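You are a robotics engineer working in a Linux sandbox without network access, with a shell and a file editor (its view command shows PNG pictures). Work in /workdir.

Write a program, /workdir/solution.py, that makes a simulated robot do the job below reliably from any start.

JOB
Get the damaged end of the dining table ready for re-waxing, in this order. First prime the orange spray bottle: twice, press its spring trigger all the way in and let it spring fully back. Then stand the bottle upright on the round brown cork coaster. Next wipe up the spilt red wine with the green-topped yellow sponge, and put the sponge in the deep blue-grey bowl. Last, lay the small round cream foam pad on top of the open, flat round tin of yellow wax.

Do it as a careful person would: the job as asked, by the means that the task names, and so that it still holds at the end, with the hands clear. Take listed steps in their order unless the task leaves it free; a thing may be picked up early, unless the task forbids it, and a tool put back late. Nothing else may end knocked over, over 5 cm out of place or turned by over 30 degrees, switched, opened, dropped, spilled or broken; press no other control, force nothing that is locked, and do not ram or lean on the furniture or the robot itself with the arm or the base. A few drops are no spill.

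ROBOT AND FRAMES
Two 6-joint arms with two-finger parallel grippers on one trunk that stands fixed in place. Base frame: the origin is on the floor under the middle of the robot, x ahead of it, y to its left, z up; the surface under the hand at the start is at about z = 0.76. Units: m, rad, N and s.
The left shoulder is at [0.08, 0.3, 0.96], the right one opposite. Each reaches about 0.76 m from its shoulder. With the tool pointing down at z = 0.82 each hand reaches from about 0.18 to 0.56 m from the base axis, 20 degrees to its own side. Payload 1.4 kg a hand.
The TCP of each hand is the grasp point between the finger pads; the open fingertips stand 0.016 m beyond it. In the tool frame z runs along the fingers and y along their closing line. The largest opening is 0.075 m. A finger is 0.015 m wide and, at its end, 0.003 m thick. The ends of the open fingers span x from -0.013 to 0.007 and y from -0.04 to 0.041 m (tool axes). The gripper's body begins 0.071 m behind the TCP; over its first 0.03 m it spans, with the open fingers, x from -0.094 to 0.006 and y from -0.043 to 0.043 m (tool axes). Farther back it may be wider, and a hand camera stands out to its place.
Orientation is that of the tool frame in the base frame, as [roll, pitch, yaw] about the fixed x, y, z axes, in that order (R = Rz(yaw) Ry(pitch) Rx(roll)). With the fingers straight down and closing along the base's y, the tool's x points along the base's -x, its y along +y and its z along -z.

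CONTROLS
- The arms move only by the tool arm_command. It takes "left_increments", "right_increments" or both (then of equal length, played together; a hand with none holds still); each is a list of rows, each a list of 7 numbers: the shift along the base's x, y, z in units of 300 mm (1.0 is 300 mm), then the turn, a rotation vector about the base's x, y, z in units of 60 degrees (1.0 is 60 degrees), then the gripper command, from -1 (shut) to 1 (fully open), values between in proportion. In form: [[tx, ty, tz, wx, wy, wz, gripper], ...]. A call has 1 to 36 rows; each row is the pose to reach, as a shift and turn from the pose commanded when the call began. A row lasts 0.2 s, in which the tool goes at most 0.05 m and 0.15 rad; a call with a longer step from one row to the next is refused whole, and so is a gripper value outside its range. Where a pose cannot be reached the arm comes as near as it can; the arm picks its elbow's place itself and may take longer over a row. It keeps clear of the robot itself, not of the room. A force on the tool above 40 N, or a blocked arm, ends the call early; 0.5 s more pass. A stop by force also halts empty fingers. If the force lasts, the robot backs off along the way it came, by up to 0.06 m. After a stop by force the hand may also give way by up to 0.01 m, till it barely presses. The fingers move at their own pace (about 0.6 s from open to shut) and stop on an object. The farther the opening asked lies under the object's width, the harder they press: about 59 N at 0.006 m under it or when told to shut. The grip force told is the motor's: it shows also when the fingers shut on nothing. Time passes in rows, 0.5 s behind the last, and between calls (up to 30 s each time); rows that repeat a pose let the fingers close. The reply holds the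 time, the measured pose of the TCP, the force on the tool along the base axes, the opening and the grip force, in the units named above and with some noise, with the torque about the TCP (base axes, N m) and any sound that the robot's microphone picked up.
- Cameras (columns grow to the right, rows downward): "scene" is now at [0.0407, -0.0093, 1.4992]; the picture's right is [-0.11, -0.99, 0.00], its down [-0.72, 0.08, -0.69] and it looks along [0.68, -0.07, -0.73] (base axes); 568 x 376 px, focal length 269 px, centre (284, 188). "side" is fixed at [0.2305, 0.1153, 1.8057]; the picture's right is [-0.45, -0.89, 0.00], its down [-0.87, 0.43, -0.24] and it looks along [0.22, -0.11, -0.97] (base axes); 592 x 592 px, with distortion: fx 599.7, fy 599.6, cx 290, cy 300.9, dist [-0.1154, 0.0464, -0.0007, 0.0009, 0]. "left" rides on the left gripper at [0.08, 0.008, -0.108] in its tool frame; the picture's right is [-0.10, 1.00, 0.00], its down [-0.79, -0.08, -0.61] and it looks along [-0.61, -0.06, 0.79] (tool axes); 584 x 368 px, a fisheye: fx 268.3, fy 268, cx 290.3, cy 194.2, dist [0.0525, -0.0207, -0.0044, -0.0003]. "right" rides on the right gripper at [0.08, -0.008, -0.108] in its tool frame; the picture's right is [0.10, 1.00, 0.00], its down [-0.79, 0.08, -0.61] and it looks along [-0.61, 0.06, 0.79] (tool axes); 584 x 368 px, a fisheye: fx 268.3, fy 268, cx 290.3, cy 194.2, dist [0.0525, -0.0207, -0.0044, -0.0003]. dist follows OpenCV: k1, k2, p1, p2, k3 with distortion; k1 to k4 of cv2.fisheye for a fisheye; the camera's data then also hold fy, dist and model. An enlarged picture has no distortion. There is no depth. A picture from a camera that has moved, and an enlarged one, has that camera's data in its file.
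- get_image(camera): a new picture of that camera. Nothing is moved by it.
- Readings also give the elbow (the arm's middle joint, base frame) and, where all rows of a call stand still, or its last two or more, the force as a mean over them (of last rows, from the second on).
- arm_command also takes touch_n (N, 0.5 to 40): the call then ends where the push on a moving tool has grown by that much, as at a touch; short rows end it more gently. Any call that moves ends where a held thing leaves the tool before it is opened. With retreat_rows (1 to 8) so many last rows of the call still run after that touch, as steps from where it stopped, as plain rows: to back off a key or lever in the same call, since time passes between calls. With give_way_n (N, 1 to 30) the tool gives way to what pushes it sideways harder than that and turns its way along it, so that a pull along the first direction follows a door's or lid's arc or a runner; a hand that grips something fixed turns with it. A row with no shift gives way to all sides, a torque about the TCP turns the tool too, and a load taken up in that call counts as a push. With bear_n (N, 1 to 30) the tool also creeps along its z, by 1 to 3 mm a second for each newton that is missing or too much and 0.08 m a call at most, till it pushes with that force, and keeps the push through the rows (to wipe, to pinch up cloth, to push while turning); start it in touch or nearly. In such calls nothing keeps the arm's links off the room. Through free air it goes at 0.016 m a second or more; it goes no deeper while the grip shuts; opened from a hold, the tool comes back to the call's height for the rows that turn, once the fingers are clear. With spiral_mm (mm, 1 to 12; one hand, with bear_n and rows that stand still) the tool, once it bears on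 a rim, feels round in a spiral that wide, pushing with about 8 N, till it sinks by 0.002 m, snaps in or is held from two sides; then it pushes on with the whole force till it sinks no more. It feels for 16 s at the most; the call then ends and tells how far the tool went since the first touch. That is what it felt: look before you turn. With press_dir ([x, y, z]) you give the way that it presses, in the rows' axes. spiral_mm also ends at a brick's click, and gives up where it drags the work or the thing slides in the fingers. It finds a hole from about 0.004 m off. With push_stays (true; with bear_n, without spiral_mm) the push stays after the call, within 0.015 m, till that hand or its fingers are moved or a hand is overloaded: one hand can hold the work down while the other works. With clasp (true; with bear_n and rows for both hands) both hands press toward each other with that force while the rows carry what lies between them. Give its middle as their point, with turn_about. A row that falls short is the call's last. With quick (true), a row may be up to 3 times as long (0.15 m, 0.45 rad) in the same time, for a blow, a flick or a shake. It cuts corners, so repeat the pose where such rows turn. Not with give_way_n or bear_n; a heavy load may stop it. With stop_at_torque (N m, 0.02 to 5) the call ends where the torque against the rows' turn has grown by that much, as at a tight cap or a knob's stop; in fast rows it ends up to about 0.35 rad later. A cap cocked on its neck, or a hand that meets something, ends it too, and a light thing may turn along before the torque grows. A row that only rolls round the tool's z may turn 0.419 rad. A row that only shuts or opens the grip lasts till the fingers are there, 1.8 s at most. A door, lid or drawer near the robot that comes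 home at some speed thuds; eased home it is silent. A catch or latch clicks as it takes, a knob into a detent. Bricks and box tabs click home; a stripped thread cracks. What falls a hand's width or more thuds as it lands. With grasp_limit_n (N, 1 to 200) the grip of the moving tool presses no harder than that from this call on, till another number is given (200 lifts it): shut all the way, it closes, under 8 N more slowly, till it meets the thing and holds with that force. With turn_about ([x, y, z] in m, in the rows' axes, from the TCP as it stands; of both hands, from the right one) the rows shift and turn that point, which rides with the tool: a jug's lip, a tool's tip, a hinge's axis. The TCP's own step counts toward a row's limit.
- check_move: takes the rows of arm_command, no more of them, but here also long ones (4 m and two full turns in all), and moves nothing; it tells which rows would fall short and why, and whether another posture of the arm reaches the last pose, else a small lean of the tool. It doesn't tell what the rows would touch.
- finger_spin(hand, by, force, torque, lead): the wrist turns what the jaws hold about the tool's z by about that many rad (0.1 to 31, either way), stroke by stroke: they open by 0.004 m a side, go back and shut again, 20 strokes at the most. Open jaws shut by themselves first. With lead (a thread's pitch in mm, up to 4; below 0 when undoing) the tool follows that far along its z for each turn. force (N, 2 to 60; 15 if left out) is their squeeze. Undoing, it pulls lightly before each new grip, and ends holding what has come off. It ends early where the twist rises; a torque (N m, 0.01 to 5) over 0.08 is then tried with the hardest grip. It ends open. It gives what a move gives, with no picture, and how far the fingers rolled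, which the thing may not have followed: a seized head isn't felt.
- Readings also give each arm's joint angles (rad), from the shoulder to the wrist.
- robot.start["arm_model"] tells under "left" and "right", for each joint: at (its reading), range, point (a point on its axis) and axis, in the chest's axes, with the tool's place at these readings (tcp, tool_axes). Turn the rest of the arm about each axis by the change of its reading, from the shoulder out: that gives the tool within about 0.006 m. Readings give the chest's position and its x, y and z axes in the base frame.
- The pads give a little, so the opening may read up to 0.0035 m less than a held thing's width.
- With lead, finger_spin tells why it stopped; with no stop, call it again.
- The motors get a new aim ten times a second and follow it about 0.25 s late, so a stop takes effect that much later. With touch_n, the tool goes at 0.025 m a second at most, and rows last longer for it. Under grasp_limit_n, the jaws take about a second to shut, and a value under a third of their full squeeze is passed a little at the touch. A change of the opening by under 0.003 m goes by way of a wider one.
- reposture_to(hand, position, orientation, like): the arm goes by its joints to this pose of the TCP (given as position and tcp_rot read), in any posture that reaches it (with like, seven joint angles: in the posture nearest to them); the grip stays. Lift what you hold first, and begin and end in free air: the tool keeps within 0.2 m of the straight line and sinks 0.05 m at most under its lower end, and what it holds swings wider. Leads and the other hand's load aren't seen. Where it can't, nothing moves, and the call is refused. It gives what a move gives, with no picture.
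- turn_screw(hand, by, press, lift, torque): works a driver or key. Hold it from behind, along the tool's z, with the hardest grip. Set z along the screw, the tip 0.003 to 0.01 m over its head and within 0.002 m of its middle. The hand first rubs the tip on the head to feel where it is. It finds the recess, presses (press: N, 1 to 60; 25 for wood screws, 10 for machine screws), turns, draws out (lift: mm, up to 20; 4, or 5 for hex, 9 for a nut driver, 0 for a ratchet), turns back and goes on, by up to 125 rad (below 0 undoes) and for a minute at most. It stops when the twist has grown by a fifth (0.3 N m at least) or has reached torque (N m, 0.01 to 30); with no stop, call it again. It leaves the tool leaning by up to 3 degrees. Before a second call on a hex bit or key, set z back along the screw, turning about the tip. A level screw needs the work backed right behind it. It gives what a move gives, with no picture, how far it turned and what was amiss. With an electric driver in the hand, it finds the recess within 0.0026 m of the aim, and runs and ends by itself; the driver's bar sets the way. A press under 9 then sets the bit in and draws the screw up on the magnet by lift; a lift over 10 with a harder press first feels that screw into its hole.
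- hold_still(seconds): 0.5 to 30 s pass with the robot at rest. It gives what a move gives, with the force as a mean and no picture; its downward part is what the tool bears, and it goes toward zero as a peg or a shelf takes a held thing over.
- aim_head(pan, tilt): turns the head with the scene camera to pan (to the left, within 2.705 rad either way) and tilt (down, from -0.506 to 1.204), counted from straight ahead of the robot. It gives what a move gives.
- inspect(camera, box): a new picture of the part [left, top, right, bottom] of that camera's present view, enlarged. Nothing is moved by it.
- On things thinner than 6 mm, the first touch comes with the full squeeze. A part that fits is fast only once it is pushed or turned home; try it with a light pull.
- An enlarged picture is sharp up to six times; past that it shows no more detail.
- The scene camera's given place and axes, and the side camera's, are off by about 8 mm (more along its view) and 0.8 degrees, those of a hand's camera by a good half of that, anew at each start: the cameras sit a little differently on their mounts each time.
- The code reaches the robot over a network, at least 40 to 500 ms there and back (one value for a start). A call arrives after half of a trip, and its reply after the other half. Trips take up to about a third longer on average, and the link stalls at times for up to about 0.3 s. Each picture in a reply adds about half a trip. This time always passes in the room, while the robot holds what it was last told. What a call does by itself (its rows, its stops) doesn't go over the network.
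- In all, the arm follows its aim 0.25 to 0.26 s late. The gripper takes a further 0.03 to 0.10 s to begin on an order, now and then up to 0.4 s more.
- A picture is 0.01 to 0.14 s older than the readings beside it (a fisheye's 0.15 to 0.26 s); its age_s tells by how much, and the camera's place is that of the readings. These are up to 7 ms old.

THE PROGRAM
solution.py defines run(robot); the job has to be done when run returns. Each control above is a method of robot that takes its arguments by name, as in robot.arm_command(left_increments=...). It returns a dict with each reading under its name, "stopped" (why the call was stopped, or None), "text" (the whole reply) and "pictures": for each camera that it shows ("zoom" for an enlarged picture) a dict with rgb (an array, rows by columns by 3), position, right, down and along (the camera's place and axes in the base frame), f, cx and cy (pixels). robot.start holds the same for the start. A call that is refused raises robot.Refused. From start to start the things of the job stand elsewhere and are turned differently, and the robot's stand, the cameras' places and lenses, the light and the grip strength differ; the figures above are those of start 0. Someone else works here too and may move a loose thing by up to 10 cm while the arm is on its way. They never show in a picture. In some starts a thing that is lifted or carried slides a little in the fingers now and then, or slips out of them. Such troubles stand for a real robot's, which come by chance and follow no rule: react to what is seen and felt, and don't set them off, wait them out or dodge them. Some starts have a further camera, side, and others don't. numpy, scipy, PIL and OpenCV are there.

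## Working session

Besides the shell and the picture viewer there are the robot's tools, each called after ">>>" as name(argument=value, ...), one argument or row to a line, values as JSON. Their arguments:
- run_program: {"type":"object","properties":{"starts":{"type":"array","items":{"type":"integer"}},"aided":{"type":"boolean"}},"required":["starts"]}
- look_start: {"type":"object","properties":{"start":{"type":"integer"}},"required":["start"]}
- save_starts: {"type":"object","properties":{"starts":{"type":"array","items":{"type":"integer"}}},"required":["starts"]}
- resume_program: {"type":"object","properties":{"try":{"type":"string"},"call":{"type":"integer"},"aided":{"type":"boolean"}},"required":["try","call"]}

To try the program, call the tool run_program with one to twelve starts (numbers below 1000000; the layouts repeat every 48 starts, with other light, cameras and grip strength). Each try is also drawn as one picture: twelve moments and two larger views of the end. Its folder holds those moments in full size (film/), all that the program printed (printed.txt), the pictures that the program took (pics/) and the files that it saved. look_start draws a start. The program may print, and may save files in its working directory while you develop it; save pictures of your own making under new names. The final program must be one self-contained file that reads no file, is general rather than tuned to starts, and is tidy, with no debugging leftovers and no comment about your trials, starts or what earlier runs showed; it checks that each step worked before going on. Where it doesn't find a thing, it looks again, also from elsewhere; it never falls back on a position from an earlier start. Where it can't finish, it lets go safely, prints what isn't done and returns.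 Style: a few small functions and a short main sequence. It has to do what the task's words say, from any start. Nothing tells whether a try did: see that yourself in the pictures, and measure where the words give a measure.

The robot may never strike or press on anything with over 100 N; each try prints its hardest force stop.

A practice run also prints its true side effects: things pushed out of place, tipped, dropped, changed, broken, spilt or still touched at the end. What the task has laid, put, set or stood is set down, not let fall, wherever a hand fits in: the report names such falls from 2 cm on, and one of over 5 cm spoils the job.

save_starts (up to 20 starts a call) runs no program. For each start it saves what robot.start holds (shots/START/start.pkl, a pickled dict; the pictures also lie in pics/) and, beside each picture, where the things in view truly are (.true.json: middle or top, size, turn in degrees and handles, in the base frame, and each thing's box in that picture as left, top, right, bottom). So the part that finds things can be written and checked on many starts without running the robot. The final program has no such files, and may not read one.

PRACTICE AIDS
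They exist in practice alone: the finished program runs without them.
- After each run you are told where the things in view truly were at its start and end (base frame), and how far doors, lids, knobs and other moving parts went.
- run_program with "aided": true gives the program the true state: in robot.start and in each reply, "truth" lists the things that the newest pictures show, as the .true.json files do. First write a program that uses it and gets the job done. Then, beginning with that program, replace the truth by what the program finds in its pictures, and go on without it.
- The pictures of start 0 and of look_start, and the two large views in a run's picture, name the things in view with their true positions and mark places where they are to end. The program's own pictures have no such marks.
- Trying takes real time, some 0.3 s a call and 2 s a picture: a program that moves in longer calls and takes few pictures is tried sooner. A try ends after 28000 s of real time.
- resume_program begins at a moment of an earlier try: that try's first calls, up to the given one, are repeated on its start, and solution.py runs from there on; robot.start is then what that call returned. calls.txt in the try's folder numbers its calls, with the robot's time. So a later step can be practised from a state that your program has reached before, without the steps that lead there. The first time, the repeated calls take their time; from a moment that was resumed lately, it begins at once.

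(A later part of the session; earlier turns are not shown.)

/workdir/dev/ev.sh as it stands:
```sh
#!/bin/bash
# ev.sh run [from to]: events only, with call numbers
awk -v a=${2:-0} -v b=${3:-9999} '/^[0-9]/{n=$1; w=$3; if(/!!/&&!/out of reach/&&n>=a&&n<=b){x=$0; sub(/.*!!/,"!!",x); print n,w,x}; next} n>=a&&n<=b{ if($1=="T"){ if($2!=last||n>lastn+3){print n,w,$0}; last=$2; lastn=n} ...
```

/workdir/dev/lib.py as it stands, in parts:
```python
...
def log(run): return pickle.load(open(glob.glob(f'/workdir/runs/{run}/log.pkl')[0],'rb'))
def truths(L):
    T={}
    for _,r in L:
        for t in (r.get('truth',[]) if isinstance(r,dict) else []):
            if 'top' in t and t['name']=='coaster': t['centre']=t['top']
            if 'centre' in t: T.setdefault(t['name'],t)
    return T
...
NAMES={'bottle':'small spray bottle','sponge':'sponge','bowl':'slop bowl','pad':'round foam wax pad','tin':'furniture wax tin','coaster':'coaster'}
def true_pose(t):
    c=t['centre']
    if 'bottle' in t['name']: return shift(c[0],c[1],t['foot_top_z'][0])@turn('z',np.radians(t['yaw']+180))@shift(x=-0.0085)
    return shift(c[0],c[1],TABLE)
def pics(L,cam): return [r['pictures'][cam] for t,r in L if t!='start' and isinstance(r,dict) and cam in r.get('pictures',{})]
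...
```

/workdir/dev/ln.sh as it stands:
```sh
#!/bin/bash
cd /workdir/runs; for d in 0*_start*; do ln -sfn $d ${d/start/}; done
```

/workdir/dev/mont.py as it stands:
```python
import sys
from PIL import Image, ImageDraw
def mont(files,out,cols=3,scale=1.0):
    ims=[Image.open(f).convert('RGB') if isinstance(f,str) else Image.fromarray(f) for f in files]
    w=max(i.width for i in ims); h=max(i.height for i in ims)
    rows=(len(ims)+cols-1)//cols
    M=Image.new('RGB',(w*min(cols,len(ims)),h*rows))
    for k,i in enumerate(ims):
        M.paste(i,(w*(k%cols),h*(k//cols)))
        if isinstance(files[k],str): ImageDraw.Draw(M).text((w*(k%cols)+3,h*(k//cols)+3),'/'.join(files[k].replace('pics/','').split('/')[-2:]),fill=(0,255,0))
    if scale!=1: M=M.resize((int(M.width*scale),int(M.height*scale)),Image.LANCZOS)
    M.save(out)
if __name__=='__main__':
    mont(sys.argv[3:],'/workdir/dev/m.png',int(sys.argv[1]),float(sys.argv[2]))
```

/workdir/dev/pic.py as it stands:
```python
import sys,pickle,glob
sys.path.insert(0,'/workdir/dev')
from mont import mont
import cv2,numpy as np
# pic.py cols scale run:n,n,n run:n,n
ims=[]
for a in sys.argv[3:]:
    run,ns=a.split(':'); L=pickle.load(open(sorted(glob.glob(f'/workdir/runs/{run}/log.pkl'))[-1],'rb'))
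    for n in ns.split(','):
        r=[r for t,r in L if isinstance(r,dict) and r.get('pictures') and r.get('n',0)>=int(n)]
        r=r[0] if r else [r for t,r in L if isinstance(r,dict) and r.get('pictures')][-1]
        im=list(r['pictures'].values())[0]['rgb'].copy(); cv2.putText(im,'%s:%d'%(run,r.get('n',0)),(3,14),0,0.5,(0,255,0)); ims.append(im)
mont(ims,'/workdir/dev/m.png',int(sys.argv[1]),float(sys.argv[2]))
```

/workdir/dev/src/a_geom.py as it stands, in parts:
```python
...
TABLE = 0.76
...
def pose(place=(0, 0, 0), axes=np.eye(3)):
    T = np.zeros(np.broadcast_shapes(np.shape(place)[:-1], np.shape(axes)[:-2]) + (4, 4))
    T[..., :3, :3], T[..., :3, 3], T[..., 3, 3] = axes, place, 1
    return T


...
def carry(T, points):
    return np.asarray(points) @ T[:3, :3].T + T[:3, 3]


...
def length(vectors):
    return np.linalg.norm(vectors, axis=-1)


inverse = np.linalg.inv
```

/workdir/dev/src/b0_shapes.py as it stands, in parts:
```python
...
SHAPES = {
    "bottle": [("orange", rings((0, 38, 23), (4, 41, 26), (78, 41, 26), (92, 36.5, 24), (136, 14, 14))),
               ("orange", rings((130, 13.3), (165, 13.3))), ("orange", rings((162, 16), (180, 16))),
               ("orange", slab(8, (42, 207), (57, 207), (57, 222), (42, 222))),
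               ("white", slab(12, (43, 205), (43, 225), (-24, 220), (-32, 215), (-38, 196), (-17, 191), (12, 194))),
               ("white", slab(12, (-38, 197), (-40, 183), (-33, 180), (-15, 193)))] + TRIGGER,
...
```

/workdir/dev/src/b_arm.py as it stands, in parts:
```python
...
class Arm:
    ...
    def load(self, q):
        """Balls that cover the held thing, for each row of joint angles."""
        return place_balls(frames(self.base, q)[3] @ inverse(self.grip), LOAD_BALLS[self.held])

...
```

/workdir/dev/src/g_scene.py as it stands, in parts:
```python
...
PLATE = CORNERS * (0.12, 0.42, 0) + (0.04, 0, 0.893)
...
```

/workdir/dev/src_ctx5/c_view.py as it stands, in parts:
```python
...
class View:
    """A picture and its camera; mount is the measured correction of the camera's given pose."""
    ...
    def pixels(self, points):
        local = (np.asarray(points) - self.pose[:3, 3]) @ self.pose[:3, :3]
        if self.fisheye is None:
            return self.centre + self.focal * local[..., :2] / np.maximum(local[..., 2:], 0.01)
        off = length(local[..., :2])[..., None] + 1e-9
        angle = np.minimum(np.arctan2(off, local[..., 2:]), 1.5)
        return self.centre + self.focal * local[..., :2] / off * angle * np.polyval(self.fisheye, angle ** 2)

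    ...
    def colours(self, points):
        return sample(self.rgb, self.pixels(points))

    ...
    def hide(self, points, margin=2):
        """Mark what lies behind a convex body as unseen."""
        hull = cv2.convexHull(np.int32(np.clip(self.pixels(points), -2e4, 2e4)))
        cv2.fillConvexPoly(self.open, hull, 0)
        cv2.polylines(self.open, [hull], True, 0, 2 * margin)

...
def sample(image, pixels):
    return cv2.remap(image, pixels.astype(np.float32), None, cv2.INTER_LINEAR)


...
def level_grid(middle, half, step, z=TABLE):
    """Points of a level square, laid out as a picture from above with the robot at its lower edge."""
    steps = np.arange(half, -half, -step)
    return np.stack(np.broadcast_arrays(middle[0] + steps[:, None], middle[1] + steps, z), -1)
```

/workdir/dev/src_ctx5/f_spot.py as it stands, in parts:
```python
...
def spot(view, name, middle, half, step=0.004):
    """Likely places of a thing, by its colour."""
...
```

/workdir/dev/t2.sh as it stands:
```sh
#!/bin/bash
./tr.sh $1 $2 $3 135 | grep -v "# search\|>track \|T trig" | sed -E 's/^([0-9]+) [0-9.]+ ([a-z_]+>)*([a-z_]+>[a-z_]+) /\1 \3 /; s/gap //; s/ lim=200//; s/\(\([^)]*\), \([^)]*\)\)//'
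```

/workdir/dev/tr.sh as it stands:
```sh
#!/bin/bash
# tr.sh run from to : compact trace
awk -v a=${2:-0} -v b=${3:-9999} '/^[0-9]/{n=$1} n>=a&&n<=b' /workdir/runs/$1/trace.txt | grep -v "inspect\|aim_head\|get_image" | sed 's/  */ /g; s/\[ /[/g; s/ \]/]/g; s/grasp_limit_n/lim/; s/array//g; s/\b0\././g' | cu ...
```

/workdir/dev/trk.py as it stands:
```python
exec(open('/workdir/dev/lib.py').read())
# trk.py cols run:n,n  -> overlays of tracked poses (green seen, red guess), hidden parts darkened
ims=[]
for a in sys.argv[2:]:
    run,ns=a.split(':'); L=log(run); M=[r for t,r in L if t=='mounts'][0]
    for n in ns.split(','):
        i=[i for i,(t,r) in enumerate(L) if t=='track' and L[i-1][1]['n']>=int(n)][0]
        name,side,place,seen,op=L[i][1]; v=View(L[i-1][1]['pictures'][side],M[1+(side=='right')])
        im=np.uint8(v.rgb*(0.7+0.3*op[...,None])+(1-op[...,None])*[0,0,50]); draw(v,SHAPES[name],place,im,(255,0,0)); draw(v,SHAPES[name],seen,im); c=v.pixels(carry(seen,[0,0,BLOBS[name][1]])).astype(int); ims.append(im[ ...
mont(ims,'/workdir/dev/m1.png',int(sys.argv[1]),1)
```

>>> run_program(
  starts=[185,187,188,189,190,191],
  aided=true,
)

```text
start 185: the program ran to its end; ended at 626 s after 380 calls; force stops 0; side effects: spray tipped; spray was dropped, not set down; sponge was laid on the spill, not wiped over it; small spray bottle was let fall 22 cm into its place; picture: runs/025_start185/film.png
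truly, at the start (base frame, m): small spray bottle trigger middle [0.171, 0.509, 0.94], turned to -0.0 degrees (shut 0.0, open 20.0); small spray bottle middle [0.2, 0.502, 0.872], turned -14.0 degrees; coaster top [0.327, 0.421, 0.766], turned 135.0 degrees; sponge middle [0.325, 0.161, 0.776]; slop bowl middle [0.499, 0.046, 0.803], turned 129.0 degrees; round foam wax pad middle [0.502, 0.29, 0.772]; furniture wax tin middle [0.497, 0.514, 0.771], turned 108.0 degrees; coaster middle [0.327, 0.421, 0.763], turned 135.0 degrees; pepper mill middle [0.576, 0.194, 0.85], turned -135.0 degrees; salt shaker middle [0.633, 0.223, 0.804], turned -135.0 degrees; soup spoon middle [0.622, 0.354, 0.769], turned -43.0 degrees; soup spoon middle [0.665, 0.396, 0.769], turned -45.0 degrees; wax tin lid middle [0.601, -0.064, 0.764], turned -135.0 degrees; dinner fork middle [0.708, 0.433, 0.767], turned -44.0 degrees; water jug middle [0.389, 0.686, 0.865], turned 65.0 degrees; dinner fork middle [0.737, 0.461, 0.767], turned -47.0 degrees
truly, at the end (base frame, m): small spray bottle trigger middle [0.213, 0.305, 0.778], turned to -0.0 degrees (shut 0.0, open 20.0); small spray bottle middle [0.284, 0.325, 0.783], turned 81.0 degrees; coaster top [0.327, 0.421, 0.766], turned 135.0 degrees; sponge middle [0.308, 0.109, 0.776]; slop bowl middle [0.499, 0.046, 0.803], turned 129.0 degrees; round foam wax pad middle [0.502, 0.29, 0.772]; furniture wax tin middle [0.497, 0.514, 0.771], turned 108.0 degrees
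truly, parts that move: small spray bottle trigger turns from 0 (shut) to 20 (open) degrees: -0 at the start, -0 to 20 on the way, -0 at the end
Trying to stand the bottle on the coaster: the bottle was not found
Trying to stand the bottle on the coaster: the bottle was not found
Trying to stand the bottle on the coaster: the bottle was not found
Trying to stand the bottle on the coaster: the bottle was not found
Trying to stand the bottle on the coaster: the bottle was not found
Trying to stand the bottle on the coaster: the bottle was not found
Not done: stand the bottle on the coaster; find the spill; wipe up the wine; put the sponge in the bowl; lay the pad on the tin; leave the bottle standing on the coaster

start 187: the program ran to its end; ended at 457 s after 280 calls; force stops 0; side effects: none; picture: runs/025_start187/film.png
truly, at the start (base frame, m): small spray bottle trigger middle [0.331, 0.185, 0.94], turned to -0.0 degrees (shut 0.0, open 20.0); small spray bottle middle [0.329, 0.216, 0.872], turned 94.0 degrees; coaster top [0.622, 0.222, 0.766], turned -47.0 degrees; sponge middle [0.445, -0.085, 0.776]; slop bowl middle [0.39, -0.263, 0.803], turned -94.0 degrees; round foam wax pad middle [0.619, -0.036, 0.772]; furniture wax tin middle [0.73, 0.082, 0.771], turned -174.0 degrees; wax tin lid middle [0.43, -0.42, 0.764], turned 180.0 degrees; pepper mill middle [0.595, -0.22, 0.85], turned -180.0 degrees; butter dish lid middle [0.615, -0.4, 0.796], turned -90.0 degrees; butter dish middle [0.615, -0.4, 0.768], turned -90.0 degrees; coaster middle [0.622, 0.222, 0.763], turned -47.0 degrees; salt shaker middle [0.655, -0.24, 0.804], turned -180.0 degrees; candle remote middle [0.75, -0.38, 0.764], turned -180.0 degrees; soup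 spoon middle [0.74, -0.14, 0.769], turned -88.0 degrees; water jug middle [0.81, 0.26, 0.865], turned 20.0 degrees
truly, at the end (base frame, m): small spray bottle trigger middle [0.656, 0.208, 0.946], turned to -0.0 degrees (shut 0.0, open 20.0); small spray bottle middle [0.626, 0.215, 0.878], turned 168.0 degrees; coaster top [0.622, 0.222, 0.766], turned -47.0 degrees; sponge middle [0.392, -0.263, 0.796]; slop bowl middle [0.39, -0.263, 0.803], turned -94.0 degrees; round foam wax pad middle [0.73, 0.082, 0.792]; furniture wax tin middle [0.73, 0.082, 0.771], turned -174.0 degrees
truly, parts that move: small spray bottle trigger turns from 0 (shut) to 20 (open) degrees: -0 at the start, -0 to 20 on the way, -0 at the end; remote off button slides from 0 (shut) to 2 (open) mm: -0 at the start, -0 to -0 on the way, -0 at the end; remote dim button slides from 0 (shut) to 2 (open) mm: -0 at the start, -0 to -0 on the way, -0 at the end
The job is done.

start 188: the program ran to its end; ended at 494 s after 301 calls; force stops 0; side effects: none; picture: runs/025_start188/film.png
truly, at the start (base frame, m): small spray bottle trigger middle [0.36, 0.204, 0.94], turned to -0.0 degrees (shut 0.0, open 20.0); small spray bottle middle [0.372, 0.232, 0.872], turned 67.0 degrees; coaster top [0.596, 0.197, 0.766], turned 87.0 degrees; sponge middle [0.479, -0.062, 0.776]; slop bowl middle [0.382, -0.232, 0.803], turned -179.0 degrees; round foam wax pad middle [0.626, -0.12, 0.772]; furniture wax tin middle [0.748, 0.075, 0.771], turned 33.0 degrees; wax tin lid middle [0.43, -0.42, 0.764], turned 180.0 degrees; coaster middle [0.596, 0.197, 0.763], turned 87.0 degrees; pepper mill middle [0.595, -0.22, 0.85], turned -180.0 degrees; butter dish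 lid middle [0.615, -0.4, 0.796], turned -90.0 degrees; butter dish middle [0.615, -0.4, 0.768], turned -90.0 degrees; salt shaker middle [0.655, -0.24, 0.804], turned -180.0 degrees; water jug middle [0.81, 0.26, 0.865], turned 20.0 degrees; remote off button middle [0.75, -0.358, 0.77], slid to -0.0 (shut 0.0, open 0.002); remote dim button middle [0.75, -0.381, 0.77], slid to -0.0 (shut 0.0, open 0.002)
truly, at the end (base frame, m): small spray bottle trigger middle [0.555, 0.196, 0.946], turned to -0.0 degrees (shut 0.0, open 20.0); small spray bottle middle [0.585, 0.194, 0.878], turned -3.0 degrees; coaster top [0.597, 0.198, 0.766], turned 87.0 degrees; sponge middle [0.388, -0.232, 0.797]; slop bowl middle [0.382, -0.232, 0.803], turned -179.0 degrees; round foam wax pad middle [0.747, 0.079, 0.792]; furniture wax tin middle [0.748, 0.075, 0.771], turned 33.0 degrees
truly, parts that move: small spray bottle trigger turns from 0 (shut) to 20 (open) degrees: -0 at the start, -0 to 20 on the way, -0 at the end; remote off button slides from 0 (shut) to 2 (open) mm: -0 at the start, -0 to -0 on the way, -0 at the end; remote dim button slides from 0 (shut) to 2 (open) mm: -0 at the start, -0 to -0 on the way, -0 at the end
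The job is done.

start 189: the program ran to its end; ended at 598 s after 317 calls; force stops 0; side effects: sponge was laid on the spill, not wiped over it; picture: runs/025_start189/film.png
truly, at the start (base frame, m): small spray bottle trigger middle [0.375, 0.128, 0.94], turned to -0.0 degrees (shut 0.0, open 20.0); small spray bottle middle [0.384, 0.157, 0.872], turned 73.0 degrees; coaster top [0.602, 0.218, 0.766], turned 6.0 degrees; sponge middle [0.556, -0.099, 0.776]; slop bowl middle [0.447, -0.277, 0.803], turned 75.0 degrees; round foam wax pad middle [0.712, -0.193, 0.772]; furniture wax tin middle [0.612, 0.079, 0.771], turned 29.0 degrees; wax tin lid middle [0.48, -0.47, 0.764], turned 180.0 degrees; coaster middle [0.602, 0.218, 0.763], turned 6.0 degrees; pepper mill middle [0.645, -0.27, 0.85], turned -180.0 degrees; salt shaker middle [0.705, -0.29, 0.804], turned -180.0 degrees; butter dish lid middle [0.665, -0.45, 0.796], turned -90.0 degrees; butter dish middle [0.665, -0.45, 0.768], turned -90.0 degrees; soup spoon middle [0.79, -0.19, 0.769], turned -88.0 degrees; candle remote middle [0.8, -0.43, 0.764], turned -180.0 degrees
truly, at the end (base frame, m): small spray bottle trigger middle [0.367, 0.142, 0.94], turned to -0.0 degrees (shut 0.0, open 20.0); small spray bottle middle [0.397, 0.141, 0.872], turned -1.0 degrees; coaster top [0.602, 0.218, 0.766], turned 6.0 degrees; sponge middle [0.556, -0.099, 0.776]; slop bowl middle [0.447, -0.277, 0.803], turned 75.0 degrees; round foam wax pad middle [0.712, -0.193, 0.772]; furniture wax tin middle [0.612, 0.079, 0.771], turned 29.0 degrees
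truly, parts that move: small spray bottle trigger turns from 0 (shut) to 20 (open) degrees: -0 at the start, -0 to 20 on the way, -0 at the end
Trying to stand the bottle on the coaster: the bottle cannot be brought to its place with this grip
Trying to stand the bottle on the coaster: the bottle cannot be brought to its place with this grip
Trying to stand the bottle on the coaster: the bottle cannot be brought to its place with this grip
Trying to stand the bottle on the coaster: the bottle cannot be brought to its place with this grip
Trying to stand the bottle on the coaster: the bottle cannot be brought to its place with this grip
Trying to stand the bottle on the coaster: the bottle cannot be brought to its place with this grip
Not done: stand the bottle on the coaster; find the spill; wipe up the wine; put the sponge in the bowl; lay the pad on the tin; leave the bottle standing on the coaster

start 190: the program ran to its end; ended at 382 s after 234 calls; force stops 0; side effects: none; picture: runs/025_start190/film.png
truly, at the start (base frame, m): small spray bottle trigger middle [0.414, 0.234, 0.94], turned to -0.0 degrees (shut 0.0, open 20.0); small spray bottle middle [0.435, 0.212, 0.872], turned -46.0 degrees; coaster top [0.557, 0.22, 0.766], turned -176.0 degrees; sponge middle [0.398, -0.11, 0.776]; slop bowl middle [0.322, -0.281, 0.803], turned -92.0 degrees; round foam wax pad middle [0.547, -0.143, 0.772]; furniture wax tin middle [0.552, 0.047, 0.771], turned 23.0 degrees; pepper mill middle [0.545, -0.27, 0.85], turned -180.0 degrees; wax tin lid middle [0.38, -0.47, 0.764], turned 180.0 degrees; salt shaker middle [0.605, -0.29, 0.804], turned -180.0 degrees; butter dish lid middle [0.565, -0.45, 0.796], turned -90.0 degrees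; butter dish middle [0.565, -0.45, 0.768], turned -90.0 degrees; coaster middle [0.557, 0.22, 0.763], turned -176.0 degrees; soup spoon middle [0.69, -0.19, 0.769], turned -88.0 degrees; candle remote middle [0.7, -0.43, 0.764], turned -180.0 degrees; soup spoon middle [0.75, -0.19, 0.769], turned -90.0 degrees
truly, at the end (base frame, m): small spray bottle trigger middle [0.523, 0.248, 0.946], turned to -0.0 degrees (shut 0.0, open 20.0); small spray bottle middle [0.545, 0.227, 0.878], turned -44.0 degrees; coaster top [0.557, 0.22, 0.766], turned -176.0 degrees; sponge middle [0.323, -0.28, 0.796]; slop bowl middle [0.322, -0.281, 0.803], turned -92.0 degrees; round foam wax pad middle [0.551, 0.052, 0.792]; furniture wax tin middle [0.552, 0.047, 0.771], turned 23.0 degrees
truly, parts that move: small spray bottle trigger turns from 0 (shut) to 20 (open) degrees: -0 at the start, -0 to 20 on the way, -0 at the end
The job is done.

start 191: the program ran to its end; ended at 403 s after 238 calls; force stops 0; side effects: none; picture: runs/025_start191/film.png
truly, at the start (base frame, m): small spray bottle trigger middle [0.473, 0.194, 0.94], turned to -0.0 degrees (shut 0.0, open 20.0); small spray bottle middle [0.488, 0.221, 0.872], turned 62.0 degrees; coaster top [0.654, 0.262, 0.766], turned 84.0 degrees; sponge middle [0.512, -0.059, 0.776]; slop bowl middle [0.49, -0.229, 0.803], turned -105.0 degrees; round foam wax pad middle [0.638, -0.093, 0.772]; furniture wax tin middle [0.688, 0.083, 0.771], turned 2.0 degrees; wax tin lid middle [0.48, -0.42, 0.764], turned 180.0 degrees; pepper mill middle [0.645, -0.22, 0.85], turned -180.0 degrees; butter dish lid middle [0.665, -0.4, 0.796], turned -90.0 degrees; butter dish middle [0.665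, -0.4, 0.768], turned -90.0 degrees; salt shaker middle [0.705, -0.24, 0.804], turned -180.0 degrees; coaster middle [0.654, 0.262, 0.763], turned 84.0 degrees; candle remote middle [0.8, -0.38, 0.764], turned -180.0 degrees; soup spoon middle [0.79, -0.14, 0.769], turned -88.0 degrees
truly, at the end (base frame, m): small spray bottle trigger middle [0.615, 0.258, 0.946], turned to -0.0 degrees (shut 0.0, open 20.0); small spray bottle middle [0.645, 0.264, 0.878], turned 13.0 degrees; coaster top [0.654, 0.262, 0.766], turned 84.0 degrees; sponge middle [0.5, -0.235, 0.8]; slop bowl middle [0.49, -0.229, 0.803], turned -105.0 degrees; round foam wax pad middle [0.684, 0.085, 0.792]; furniture wax tin middle [0.688, 0.083, 0.771], turned 2.0 degrees
truly, parts that move: small spray bottle trigger turns from 0 (shut) to 20 (open) degrees: -0 at the start, -0 to 20 on the way, -0 at the end; remote off button slides from 0 (shut) to 2 (open) mm: -0 at the start, -0 to -0 on the way, -0 at the end; remote dim button slides from 0 (shut) to 2 (open) mm: -0 at the start, -0 to -0 on the way, -0 at the end
The job is done.
```

```bash
cd /workdir/dev && ./ln.sh; ./ev.sh 025_185 36 185 | cut -c1-110
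```

```text
38 # direct [inf inf]
38 # relay .807 [.389 .293 .76]
41 # direct [.249 inf]
41 # grip bottle left 82 [[1.228 -.163 2.068 1.173 .696 1.471]]
46 # moved bottle [-. -.001 -.]
48 # track bottle [.004 -.002 -.002] [-2. . 4.] .811 .703
52 # track bottle [.001 -. -.001] [-2. -2. .] .869 .732
54 reach_for>pick_up>jaws T bot [.2, .5, .873] -14.0 1
57 # bring .102 [[.112 -.168 2.123 .593 .392 .515]] [.005 -.002 -.003]
69 # direct [. 2.618]
69 # grip bottle left 15 [[-.516 .24 2.34 .573 -1.049 1.661]]
74 # moved bottle [. . .]
77 # track bottle [-.002 .015 -.009] [3. -3. 4.] .673 .958
81 # track bottle [.001 -.001 -.001] [-3. 1. -.] .876 .914
84 # track bottle [-.001 -.001 -.001] [-3. . -1.] .916 .736
90 # track bottle [-. -.002 -.006] [-3. . -1.] .904 .71
91 prime_bottle>press>jaws !! ['heard: click']
91 prime_bottle>press>jaws T bot [.374, .31, .873] -32.0 2
92 # press .051 True
94 prime_bottle>press>jaws T bot [.371, .31, .873] -31.0 0
96 # track bottle [-.009 .001 -.006] [-2. . 1.] .863 .715
100 # track bottle [-.002 -.003 -.006] [-2. . 1.] .894 .712
101 prime_bottle>press>jaws !! ['heard: click']
101 prime_bottle>press>jaws T bot [.363, .313, .873] -30.0 2
102 # press .051 True
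104 prime_bottle>press>jaws T bot [.362, .314, .873] -30.0 1
106 # track bottle [-.01 . -.006] [-1. 1. 1.] .893 .712
110 # track bottle [-.005 -.002 .007] [-2. 1. 2.] .911 .741
113 straddle>settle>line T bot [.359, .315, .873] -30.0 1
115 # track bottle [-.005 -.002 .008] [-2. 1. 2.] .888 .755
118 # track bottle [-.005 -.001 .008] [-3. 1. 2.] .911 .738
121 # track bottle [-.006 -.001 .007] [-4. . 2.] .948 .713
129 achieve>prime_bottle>travel !! ['heard: click, thud']
129 achieve>prime_bottle>travel T spo [.308, .109, .776] .792
163 # anchor coaster [-.003 -.011 -.006] .932 .262
163 # anchor pad [.004 .002 -.005] .892 1.0
169 # anchor coaster [-.02 -.064 -.016] .732 1.0
173 # TROUBLE the bottle was not found
```

```bash
cd /workdir/dev && ./ev.sh 025_189 36 175 | grep -v "# track\| T " | cut -c1-110
```

```text
46 # spill [.476 .013 .76] 3667 .751
49 # direct [inf inf]
49 # relay .428 [.407 .13 .76]
52 # direct [1.449 .1]
52 # grip bottle right 87 [[.898 .584 1.318 .397 -.266 -.23]]
56 # moved bottle [-. -.001 .001]
70 # bring .603 [[1.049 .792 .917 .897 .726 .841]] [.001 -.004 -.001]
84 # direct [. .178]
84 # grip bottle left 6 [[-.015 .43 2.064 .65 1.05 -1.671]]
89 # moved bottle [-. . -.]
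108 prime_bottle>press>jaws !! ['heard: click']
109 # press .053 True
114 prime_bottle>press>jaws !! ['heard: click']
115 # press .053 True
134 # at home bottle .219
137 # direct [6.873 7.341]
137 # relay 6.89 [.398 .133 .76]
137 # grip bottle left 82 [[-.579 .026 1.941 .591 -.407 -.539]]
141 # moved bottle [.001 -.001 -.]
154 # bring inf [[-.135 1.235 .24 2.36 .087 3.038]] [.002 .003 -.002]
154 # TROUBLE the bottle cannot be brought to its place with this grip
154 # bring 2.412 [[-.55 .005 1.969 .546 -.343 -.439]] [.002 .003 -.002]
167 # at home bottle .219
170 # direct [6.873 7.556]
170 # relay 6.876 [.395 .141 .76]
170 # grip bottle left 82 [[-.544 -.024 1.996 .543 -.332 -.423]]
174 # moved bottle [. -. .]
```

```bash
cd /workdir/dev && ./t2.sh 025_185 119 130 | cut -c1-130; cat > t1x.py <<'E'
from lib import *
L=log('025_189'); C=[r for t,r in L if t=='relief'][0]; M=[r for t,r in L if t=='mounts'][0]
near=C[length(C[:,:2]-(0.602,0.218))<0.16]; print(len(near),near.min(0),near.max(0)); 
d=length(near[:,:2]-(0.602,0.218)); print(near[d.argsort()[:5]])
v=View(pics(L,'scene')[7],M[0]); im=cv2.resize(v.rgb,None,fx=3,fy=3); 
for p,z in zip(v.pixels(C),C[:,2]): cv2.circle(im,tuple(np.int32(p*3+1)),1,(0,255,0) if z<0.83 else (0,255,255) if z<0.92 else (0,0,255),-1)
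mont([im[200:900,300:1300]],'m.png',1,1)
E
python3 t1x.py
```

```text
119 settle>line L n1 d[-3. 1.7 -.1] p[.351 .34 .905] F[2.9 -3.3 -2.4] .0750/.1 
 T bot [.355, .318, .873] -30.0 3
 # track bottle [-.006 -.001 .007] [-4. . 2.] .948 .713
122 settle>line L n1 d[-3.8 2.1 -1.] p[.348 .341 .905] F[2.1 -2.9 1.] .0750/.7 
 T bot [.353, .32, .874] -30.0 5
123 settle>line L n1 d[-.6 .3 -1.5] p[.348 .342 .905] F[3. -2.8 1.9] .0750/.3 
 T bot [.352, .32, .874] -30.0 5
124 settle>line L n1 d[-.2 -.1 -1.4] p[.348 .342 .905] F[2.1 -2.3 2.] .0750/.8 
125 settle>line L n1 d[-.2 . -1.2] p[.348 .342 .905] F[1.1 -.9 3.5] .0750/.5 
 T bot [.352, .321, .874] -30.0 5
126 settle>line L n1 d[-.3 -. -.9] p[.348 .342 .905] F[1.6 -.5 3.8] .0750/.7 
 T bot [.352, .32, .874] -30.0 5
127 settle>line L n9 d[-21.5 -39.5 -.] p[.322 .304 .903] F[. 2.7 1.7] .0750/.3 
 T bot [.329, .29, .873] -33.0 20
128 prime_bottle>line L n4 d[-9.8 -19.8 11.7] p[.307 .288 .904] F[.8 4.2 -1.1] .0750/1.3 
 T bot [.316, .275, .87] -35.0 26
 # travel 42 4.306 -.014 .029
129 prime_bottle>travel L n36 d[82.4 -34.6 244.2] p[.39 .251 1.147] F[.2 -2.4 1.1] .0750/.0 !! ['heard: click, thud']
 T bot [.284, .325, .783] 81.0 95
 T spo [.308, .109, .776] .792
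130 prime_bottle>travel L n15 d[-79.8 47.8 250.6] p[.314 .3 1.397] F[-.3 -.5 -3.2] .0750/.1 
334 [0.56  0.059 0.78 ] [0.654 0.135 0.78 ]
[[0.607 0.135 0.78 ]
 [0.61  0.135 0.78 ]
 [0.613 0.135 0.78 ]
 [0.616 0.135 0.78 ]
 [0.619 0.135 0.78 ]]
```

View /workdir/dev/m.png

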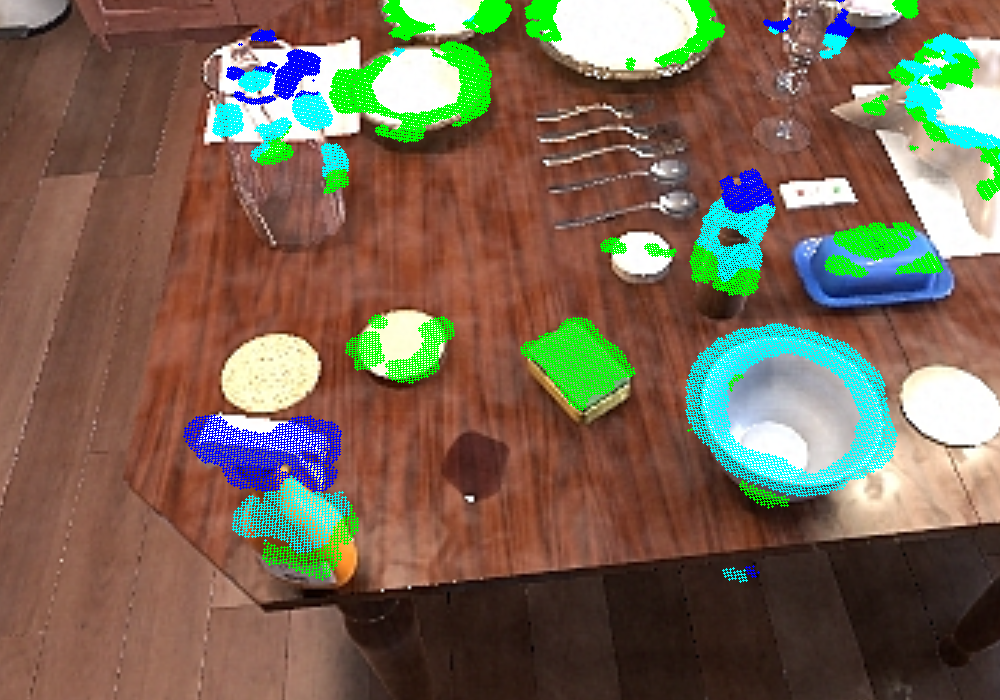

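```bash
cd /workdir/dev && grep "# search" ../runs/025_189/trace.txt | head -16 | cut -c5-; ./t2.sh 025_185 104 118 | cut -c1-130; python3 trk.py 3 025_185:110,115,121
```

```text
 search bottle [0.393 0.169 0.84 ] [0.386 0.164 0.76 ] 0.678 1.0
 search sponge [ 0.554 -0.101  0.79 ] [ 0.556 -0.1    0.761] 0.977 1.0
 search tin [0.591 0.212 0.781] [0.593 0.218 0.76 ] 0.608 1.0
 search tin [ 0.396 -0.356  0.781] [ 0.366 -0.356  0.76 ] 0.158 1.0
 search tin [0.622 0.081 0.781] [0.614 0.079 0.761] 0.355 1.0
 search tin [ 0.532 -0.109  0.781] [ 0.545 -0.109  0.76 ] 0.546 0.396
 search coaster [ 0.846 -0.633  0.766] [ 0.846 -0.634  0.76 ] 0.283 1.0
 search coaster [ 0.388 -0.541  0.766] [ 0.397 -0.517  0.76 ] 0.125 1.0
 search coaster [0.598 0.205 0.766] [0.601 0.216 0.76 ] 0.75 0.458
 search pad [ 0.568 -0.037  0.782] [ 0.578 -0.026  0.76 ] 0.121 0.886
 search pad [ 0.372 -0.077  0.782] [ 0.375 -0.078  0.76 ] 0.202 1.0
 search pad [0.614 0.077 0.782] [0.617 0.091 0.76 ] 0.292 1.0
 search pad [0.712 0.129 0.782] [0.724 0.134 0.76 ] 0.164 1.0
 search pad [0.53  0.151 0.782] [0.531 0.181 0.76 ] 0.208 0.239
 search pad [0.524 0.269 0.782] [0.518 0.275 0.76 ] 0.173 0.58
 search bowl [ 0.456 -0.271  0.83 ] [ 0.447 -0.277  0.761] 0.842 1.0
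104 press>jaws L n2 d[. . -.] p[.365 .331 .917] F[.5 -3. -1.7] .0750/.3
 T bot [.362, .314, .873] -30.0 1
 # track bottle [-.01 . -.006] [-1. 1. 1.] .893 .712
107 settle>line L n5 d[-7.1 4.3 -13.6] p[.359 .334 .907] F[-.1 . 1.] .0750/.2 
 T bot [.36, .315, .872] -30.0 0
108 settle>line L n1 d[-.8 .8 -2.8] p[.359 .335 .904] F[-.6 -.9 .9] .0750/.0 
 # track bottle [-.005 -.002 .007] [-2. 1. 2.] .911 .741
111 settle>line L n1 d[-3.2 1.8 -1.2] p[.358 .336 .903] F[.6 -3.1 .6] .0750/.0 
112 settle>line L n1 d[-2.1 1. .3] p[.358 .336 .902] F[2.3 -4.3 -.3] .0750/.9 
113 settle>line L n1 d[-1.8 .6 .4] p[.356 .337 .903] F[2.9 -3. -.8] .0750/1.4 
 T bot [.359, .315, .873] -30.0 1
 # track bottle [-.005 -.002 .008] [-2. 1. 2.] .888 .755
116 settle>line L n1 d[-2.3 1.3 .1] p[.354 .338 .904] F[3.1 -2.5 -.1] .0750/.6 
 T bot [.357, .317, .873] -30.0 2
 # track bottle [-.005 -.001 .008] [-3. 1. 2.] .911 .738
```

View /workdir/dev/m1.png

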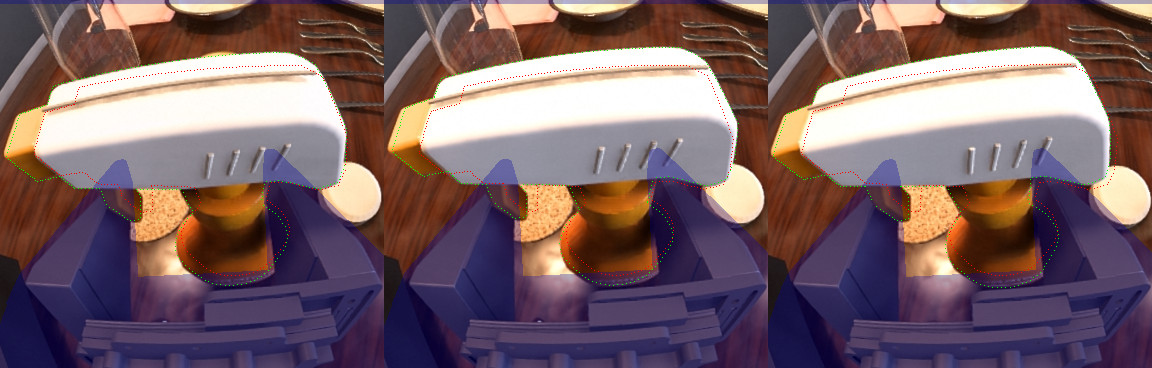

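```bash
cd /workdir/dev && grep -n -B1 "# search" ../runs/025_189/trace.txt | grep inspect | head -16 | awk '{printf "%s ", $1}'; python3 pic.py 4 0.55 025_189:28,31,33,37,40,29,30,44
```

```text
32-30 34-31 36-32 38-33 40-34 42-35 44-36 46-37 48-38 50-39 52-40 54-41 56-42 58-43 60-44 62-45 
```

View /workdir/dev/m.png

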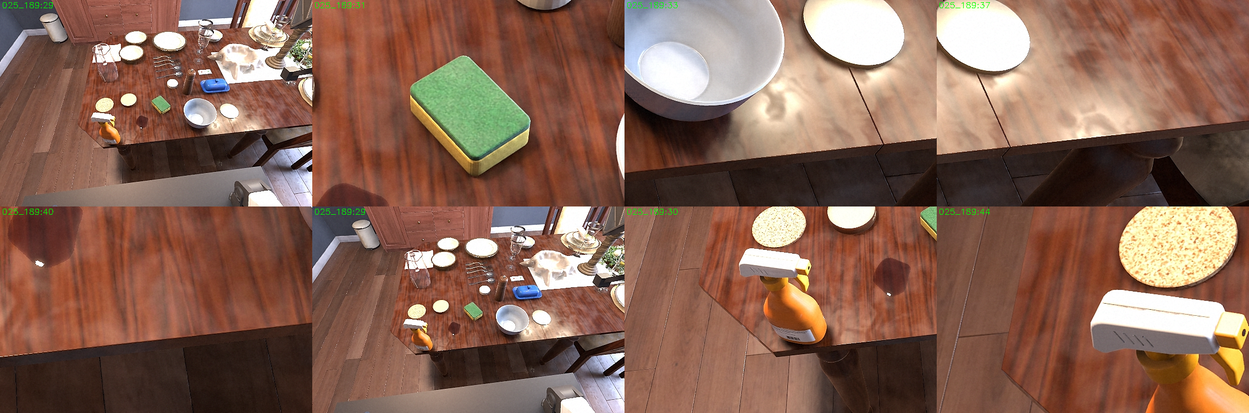

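```bash
cd /workdir/dev && cat > t1x.py <<'E'
from lib import *
import os,multiprocessing as mp
# colours of the round things in every survey's wide picture
def go(d):
    try: L=log(os.path.basename(d)); M=[r for t,r in L if t=='mounts'][0]
    except Exception: return None
    tr=truths(L); i=[i for i,(t,r) in enumerate(L) if t=='mounts'][0]
    w=[r for t,r in L[i:] if t=='get_image'][0]; v=View(w['pictures']['scene'],M[0]); hsv=cv2.cvtColor(v.smooth,cv2.COLOR_RGB2HSV); out={}
    Z=[View(r['pictures']['zoom']) for t,r in L[i:] if t=='inspect' and 'survey' in r['stack']]
    for z in Z: z.pose=v.pose@inverse(v.given)@z.given
    for n,nm,h in (('tin',NAMES['tin'],.021),('coaster','coaster',.006),('pad',NAMES['pad'],.024),('lid','wax tin lid',.008)):
        if nm not in tr: continue
        c=np.r_[tr[nm]['centre'][:2],TABLE+h]; g=level_grid(c,0.018,0.002,c[2])
        col=np.median(sample(hsv,v.pixels(g)).reshape(-1,3),0)
        z=min(Z,key=lambda z:length(z.pixels(c)-z.centre)+1e4*(abs(z.pixels(c)/z.rgb.shape[1::-1]-.5).max()>.3)) if Z else None
        ok=z is not None and abs(z.pixels(c)/z.rgb.shape[1::-1]-.5).max()<.3
        out[n]=(col,z.colours(level_grid(c,0.06,0.001,c[2])) if ok else None)
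    return d[8:],out,dict(pic=w['pictures']['scene'],mount=M[0],tr=tr,zooms=[r['pictures']['zoom'] for t,r in L[i:] if t=='inspect' and 'survey' in r['stack']],state=w['state'],table=[r for t,r in L if t=='table'][0])
with mp.Pool(2) as p: R=[r for r in p.map(go,sorted(glob.glob('../runs/0[12]*_start*'))) if r]
R=list({r[0].split('start')[1]:r for r in R}.values()); pickle.dump(R,open('rounds.pkl','wb')); print(len(R))
for n in ('tin','coaster','pad','lid'):
    C=np.array([r[1][n][0] for r in R if n in r[1]]); print(n,np.percentile(C,[0,5,50,95,100],axis=0).T.round().tolist())
R.sort(key=lambda r:r[1]['tin'][0][1]); S=R[:7]+R[-3:]
print([(r[0],r[1]['tin'][0][1]) for r in S])
mont([r[1][n][1] if r[1][n][1] is not None else np.zeros((120,120,3),np.uint8) for n in('tin','coaster','pad') for r in S],'m.png',10,1.1)
E
python3 t1x.py
```

```text
multiprocessing.pool.RemoteTraceback: 
"""
Traceback (most recent call last):
  File "/workdir/dev/t1x.py", line 18, in go
    return d[8:],out,dict(pic=w['pictures']['scene'],mount=M[0],tr=tr,zooms=[r['pictures']['zoom'] for t,r in L[i:] if t=='inspect' and 'survey' in r['stack']],state=w['state'],table=[r for t,r in L if t=='table'][0])
                                                                                                                                                                                       ~~~~~~~~~~~~~~~~~~~~~~~~~~~~~~^^^
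IndexError: list index out of range
"""

The above exception was the direct cause of the following exception:

Traceback (most recent call last):
  File "/workdir/dev/t1x.py", line 19, in <module>
    with mp.Pool(2) as p: R=[r for r in p.map(go,sorted(glob.glob('../runs/0[12]*_start*'))) if r]
                                        ~~~~~^^^^^^^^^^^^^^^^^^^^^^^^^^^^^^^^^^^^^^^^^^^^^^^
IndexError: list index out of range
```

View /workdir/dev/m.png

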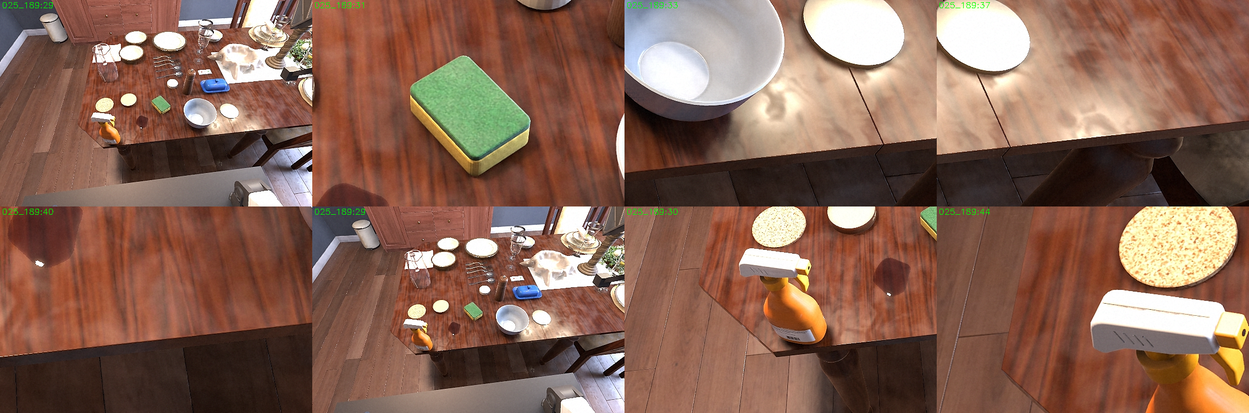

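```bash
cd /workdir/dev && sed -i "s/M=\[r for t,r in L if t=='mounts'\]\[0\]$/M=[r for t,r in L if t=='mounts'][0]; [r for t,r in L if t=='table'][0]/" t1x.py && python3 t1x.py && cp t1x.py roundset.py
```

```text
55
tin [[19.0, 20.0, 23.0, 30.0, 30.0], [37.0, 95.0, 136.0, 154.0, 175.0], [201.0, 228.0, 254.0, 255.0, 255.0]]
coaster [[6.0, 14.0, 16.0, 24.0, 112.0], [10.0, 24.0, 123.0, 142.0, 220.0], [92.0, 178.0, 245.0, 253.0, 253.0]]
pad [[10.0, 16.0, 23.0, 30.0, 67.0], [1.0, 1.0, 37.0, 60.0, 73.0], [201.0, 230.0, 254.0, 255.0, 255.0]]
lid [[0.0, 10.0, 28.0, 96.0, 172.0], [0.0, 0.0, 3.0, 18.0, 64.0], [86.0, 222.0, 254.0, 255.0, 255.0]]
[('025_start189', np.float64(37.0)), ('020_start171', np.float64(88.0)), ('024_start183', np.float64(91.0)), ('020_start173', np.float64(97.0)), ('021_start184', np.float64(98.0)), ('025_start187', np.float64(108.0)), ('024_start186', np.float64(110.0)), ('013_start126', np.float64(157.0)), ('017_start159', np.float64(157.0)), ('013_start128', np.float64(175.0))]
```

View /workdir/dev/m.png

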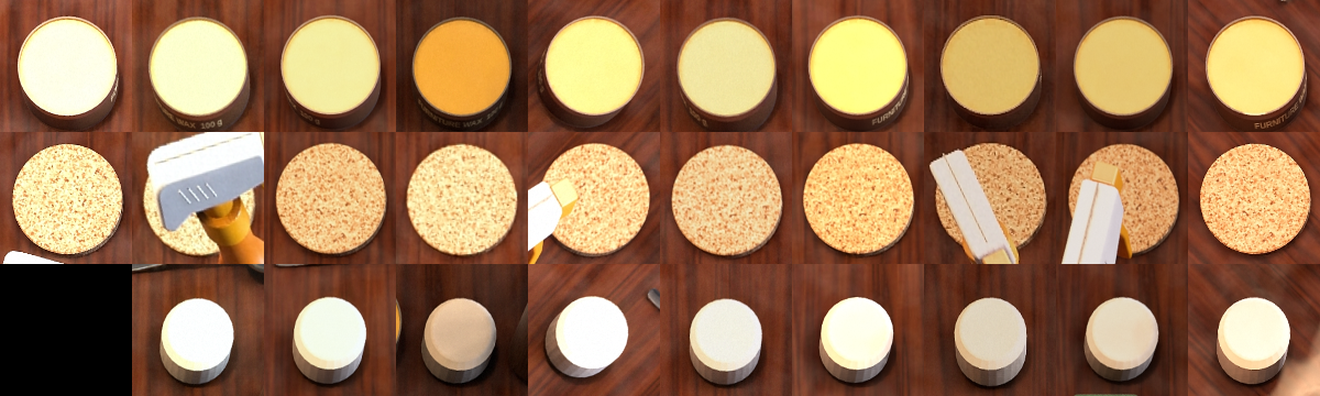

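```bash
cd /workdir/dev && cat > spotev.py <<'E'
from lib import *
import multiprocessing as mp
R=pickle.load(open('rounds.pkl','rb'))
AUG=[(1,1,1),(1.3,1.35,1.45),(0.65,0.62,0.55),(1.1,1,0.85),(0.95,1.03,1.2)]
def aug(p,g): p=dict(p); p['rgb']=np.uint8(np.clip(p['rgb']*np.array(g),0,255)); return p
def go(r):
    d=r[2]; out=[]; mid=np.mean([d['tr'][NAMES[n]]['centre'] for n in NAMES],0)
    for a,g in enumerate(AUG):
        v=View(aug(d['pic'],g),d['mount']); v.hide(PLATE)
        for n in SHAPES:
            if n=='sponge':
                for _,pts in SHAPES['bottle']: v.hide(carry(true_pose(d['tr'][NAMES['bottle']]),pts))
            P=[p for p in spot(v,n,mid,0.7) if cv2.pointPolygonTest(d['table'],p[:2].tolist(),True)>-0.12]; c=d['tr'][NAMES[n]]['centre']
            out.append((n,a,next((i for i,p in enumerate(P) if length(p[:2]-c[:2])<0.04),9),r[0][-3:]))
    return out
if __name__=='__main__':
  with mp.Pool(2) as p: O=sum(p.map(go,R),[])
  for n in SHAPES: print(n,[np.bincount([o[2] for o in O if o[:2]==(n,a)],minlength=10)[[0,1,2,9]].tolist() for a in range(len(AUG))],[(o[3],o[1]) for o in O if o[0]==n and o[2]==9][:8])
E
time python3 spotev.py
cat > t1x.py <<'E'
from spotev import *
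def sp(im):
    x=np.log(im[35:85,35:85].astype(np.float32).sum(-1)+30); x=cv2.GaussianBlur(x,(0,0),0.7); return np.percentile(abs(x-cv2.GaussianBlur(x,(0,0),3)),60)
for n in('tin','coaster','pad'):
    S=sorted((sp(r[1][n][1]),r[0][-3:]) for r in R if r[1][n][1] is not None); print(n,[(round(float(a),4),b) for a,b in (S[:9] if n=='coaster' else S[-6:])],S[len(S)//2])
print([t for t in R[0][2]['tr'].values() if 'lid' in t['name'] or 'tin' in t['name']])
E
python3 t1x.py
```

```text
bottle [[55, 0, 0, 0], [54, 1, 0, 0], [54, 1, 0, 0], [51, 4, 0, 0], [55, 0, 0, 0]] []
sponge [[54, 1, 0, 0], [12, 42, 1, 0], [55, 0, 0, 0], [54, 1, 0, 0], [47, 8, 0, 0]] []
tin [[51, 3, 0, 0], [39, 11, 0, 2], [39, 15, 0, 1], [50, 5, 0, 0], [51, 3, 0, 1]] [('171', 1), ('189', 1), ('189', 4), ('190', 2)]
coaster [[23, 27, 2, 2], [12, 30, 5, 3], [31, 12, 4, 3], [27, 21, 2, 3], [25, 26, 2, 1]] [('155', 2), ('155', 3), ('156', 0), ('156', 2), ('156', 3), ('160', 3), ('171', 0), ('171', 2)]
pad [[45, 6, 1, 1], [7, 7, 2, 26], [54, 1, 0, 0], [53, 2, 0, 0], [39, 4, 6, 3]] [('rt1', 1), ('t32', 1), ('t35', 1), ('102', 1), ('102', 4), ('128', 1), ('144', 1), ('145', 1)]
bowl [[53, 0, 0, 2], [35, 5, 2, 11], [52, 2, 0, 1], [50, 1, 0, 4], [9, 10, 5, 24]] [('rt1', 1), ('rt1', 4), ('t32', 1), ('t32', 3), ('t32', 4), ('t35', 4), ('rt5', 4), ('101', 4)]
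tin [(0.0033, '167'), (0.0035, '190'), (0.0035, '173'), (0.0036, '126'), (0.0038, '155'), (0.0039, '160')] (np.float32(0.0019480705), '148')
coaster [(0.0102, '156'), (0.0182, '155'), (0.0325, 't30'), (0.0327, '180'), (0.0342, '154'), (0.0364, '160'), (0.0367, '182'), (0.0383, '173'), (0.0389, '126')] (np.float32(0.044903662), '163')
pad [(0.0038, '155'), (0.0039, '167'), (0.0045, '190'), (0.0046, '178'), (0.0047, '160'), (0.0065, '173')] (np.float32(0.0024355887), '166')
[{'name': 'furniture wax tin', 'centre': [0.752, 0.141, 0.771], 'size': [0.09, 0.09, 0.022], 'yaw': -143.0, 'tilt': 0, 'foot_top_z': [0.76, 0.781]}, {'name': 'wax tin lid', 'centre': [0.884, -0.417, 0.764], 'size': [0.098, 0.098, 0.008], 'yaw': -135.0, 'tilt': 0, 'foot_top_z': [0.76, 0.768]}, {'name': 'butter dish lid', 'centre': [1.001, -0.272, 0.796], 'size': [0.13, 0.071, 0.06], 'yaw': -45.0, 'tilt': 0, 'foot_top_z': [0.766, 0.826], 'handles': [[1.001, -0.272, 0.821]]}]
real	0m32.374s
user	0m57.173s
sys	0m5.620s
```

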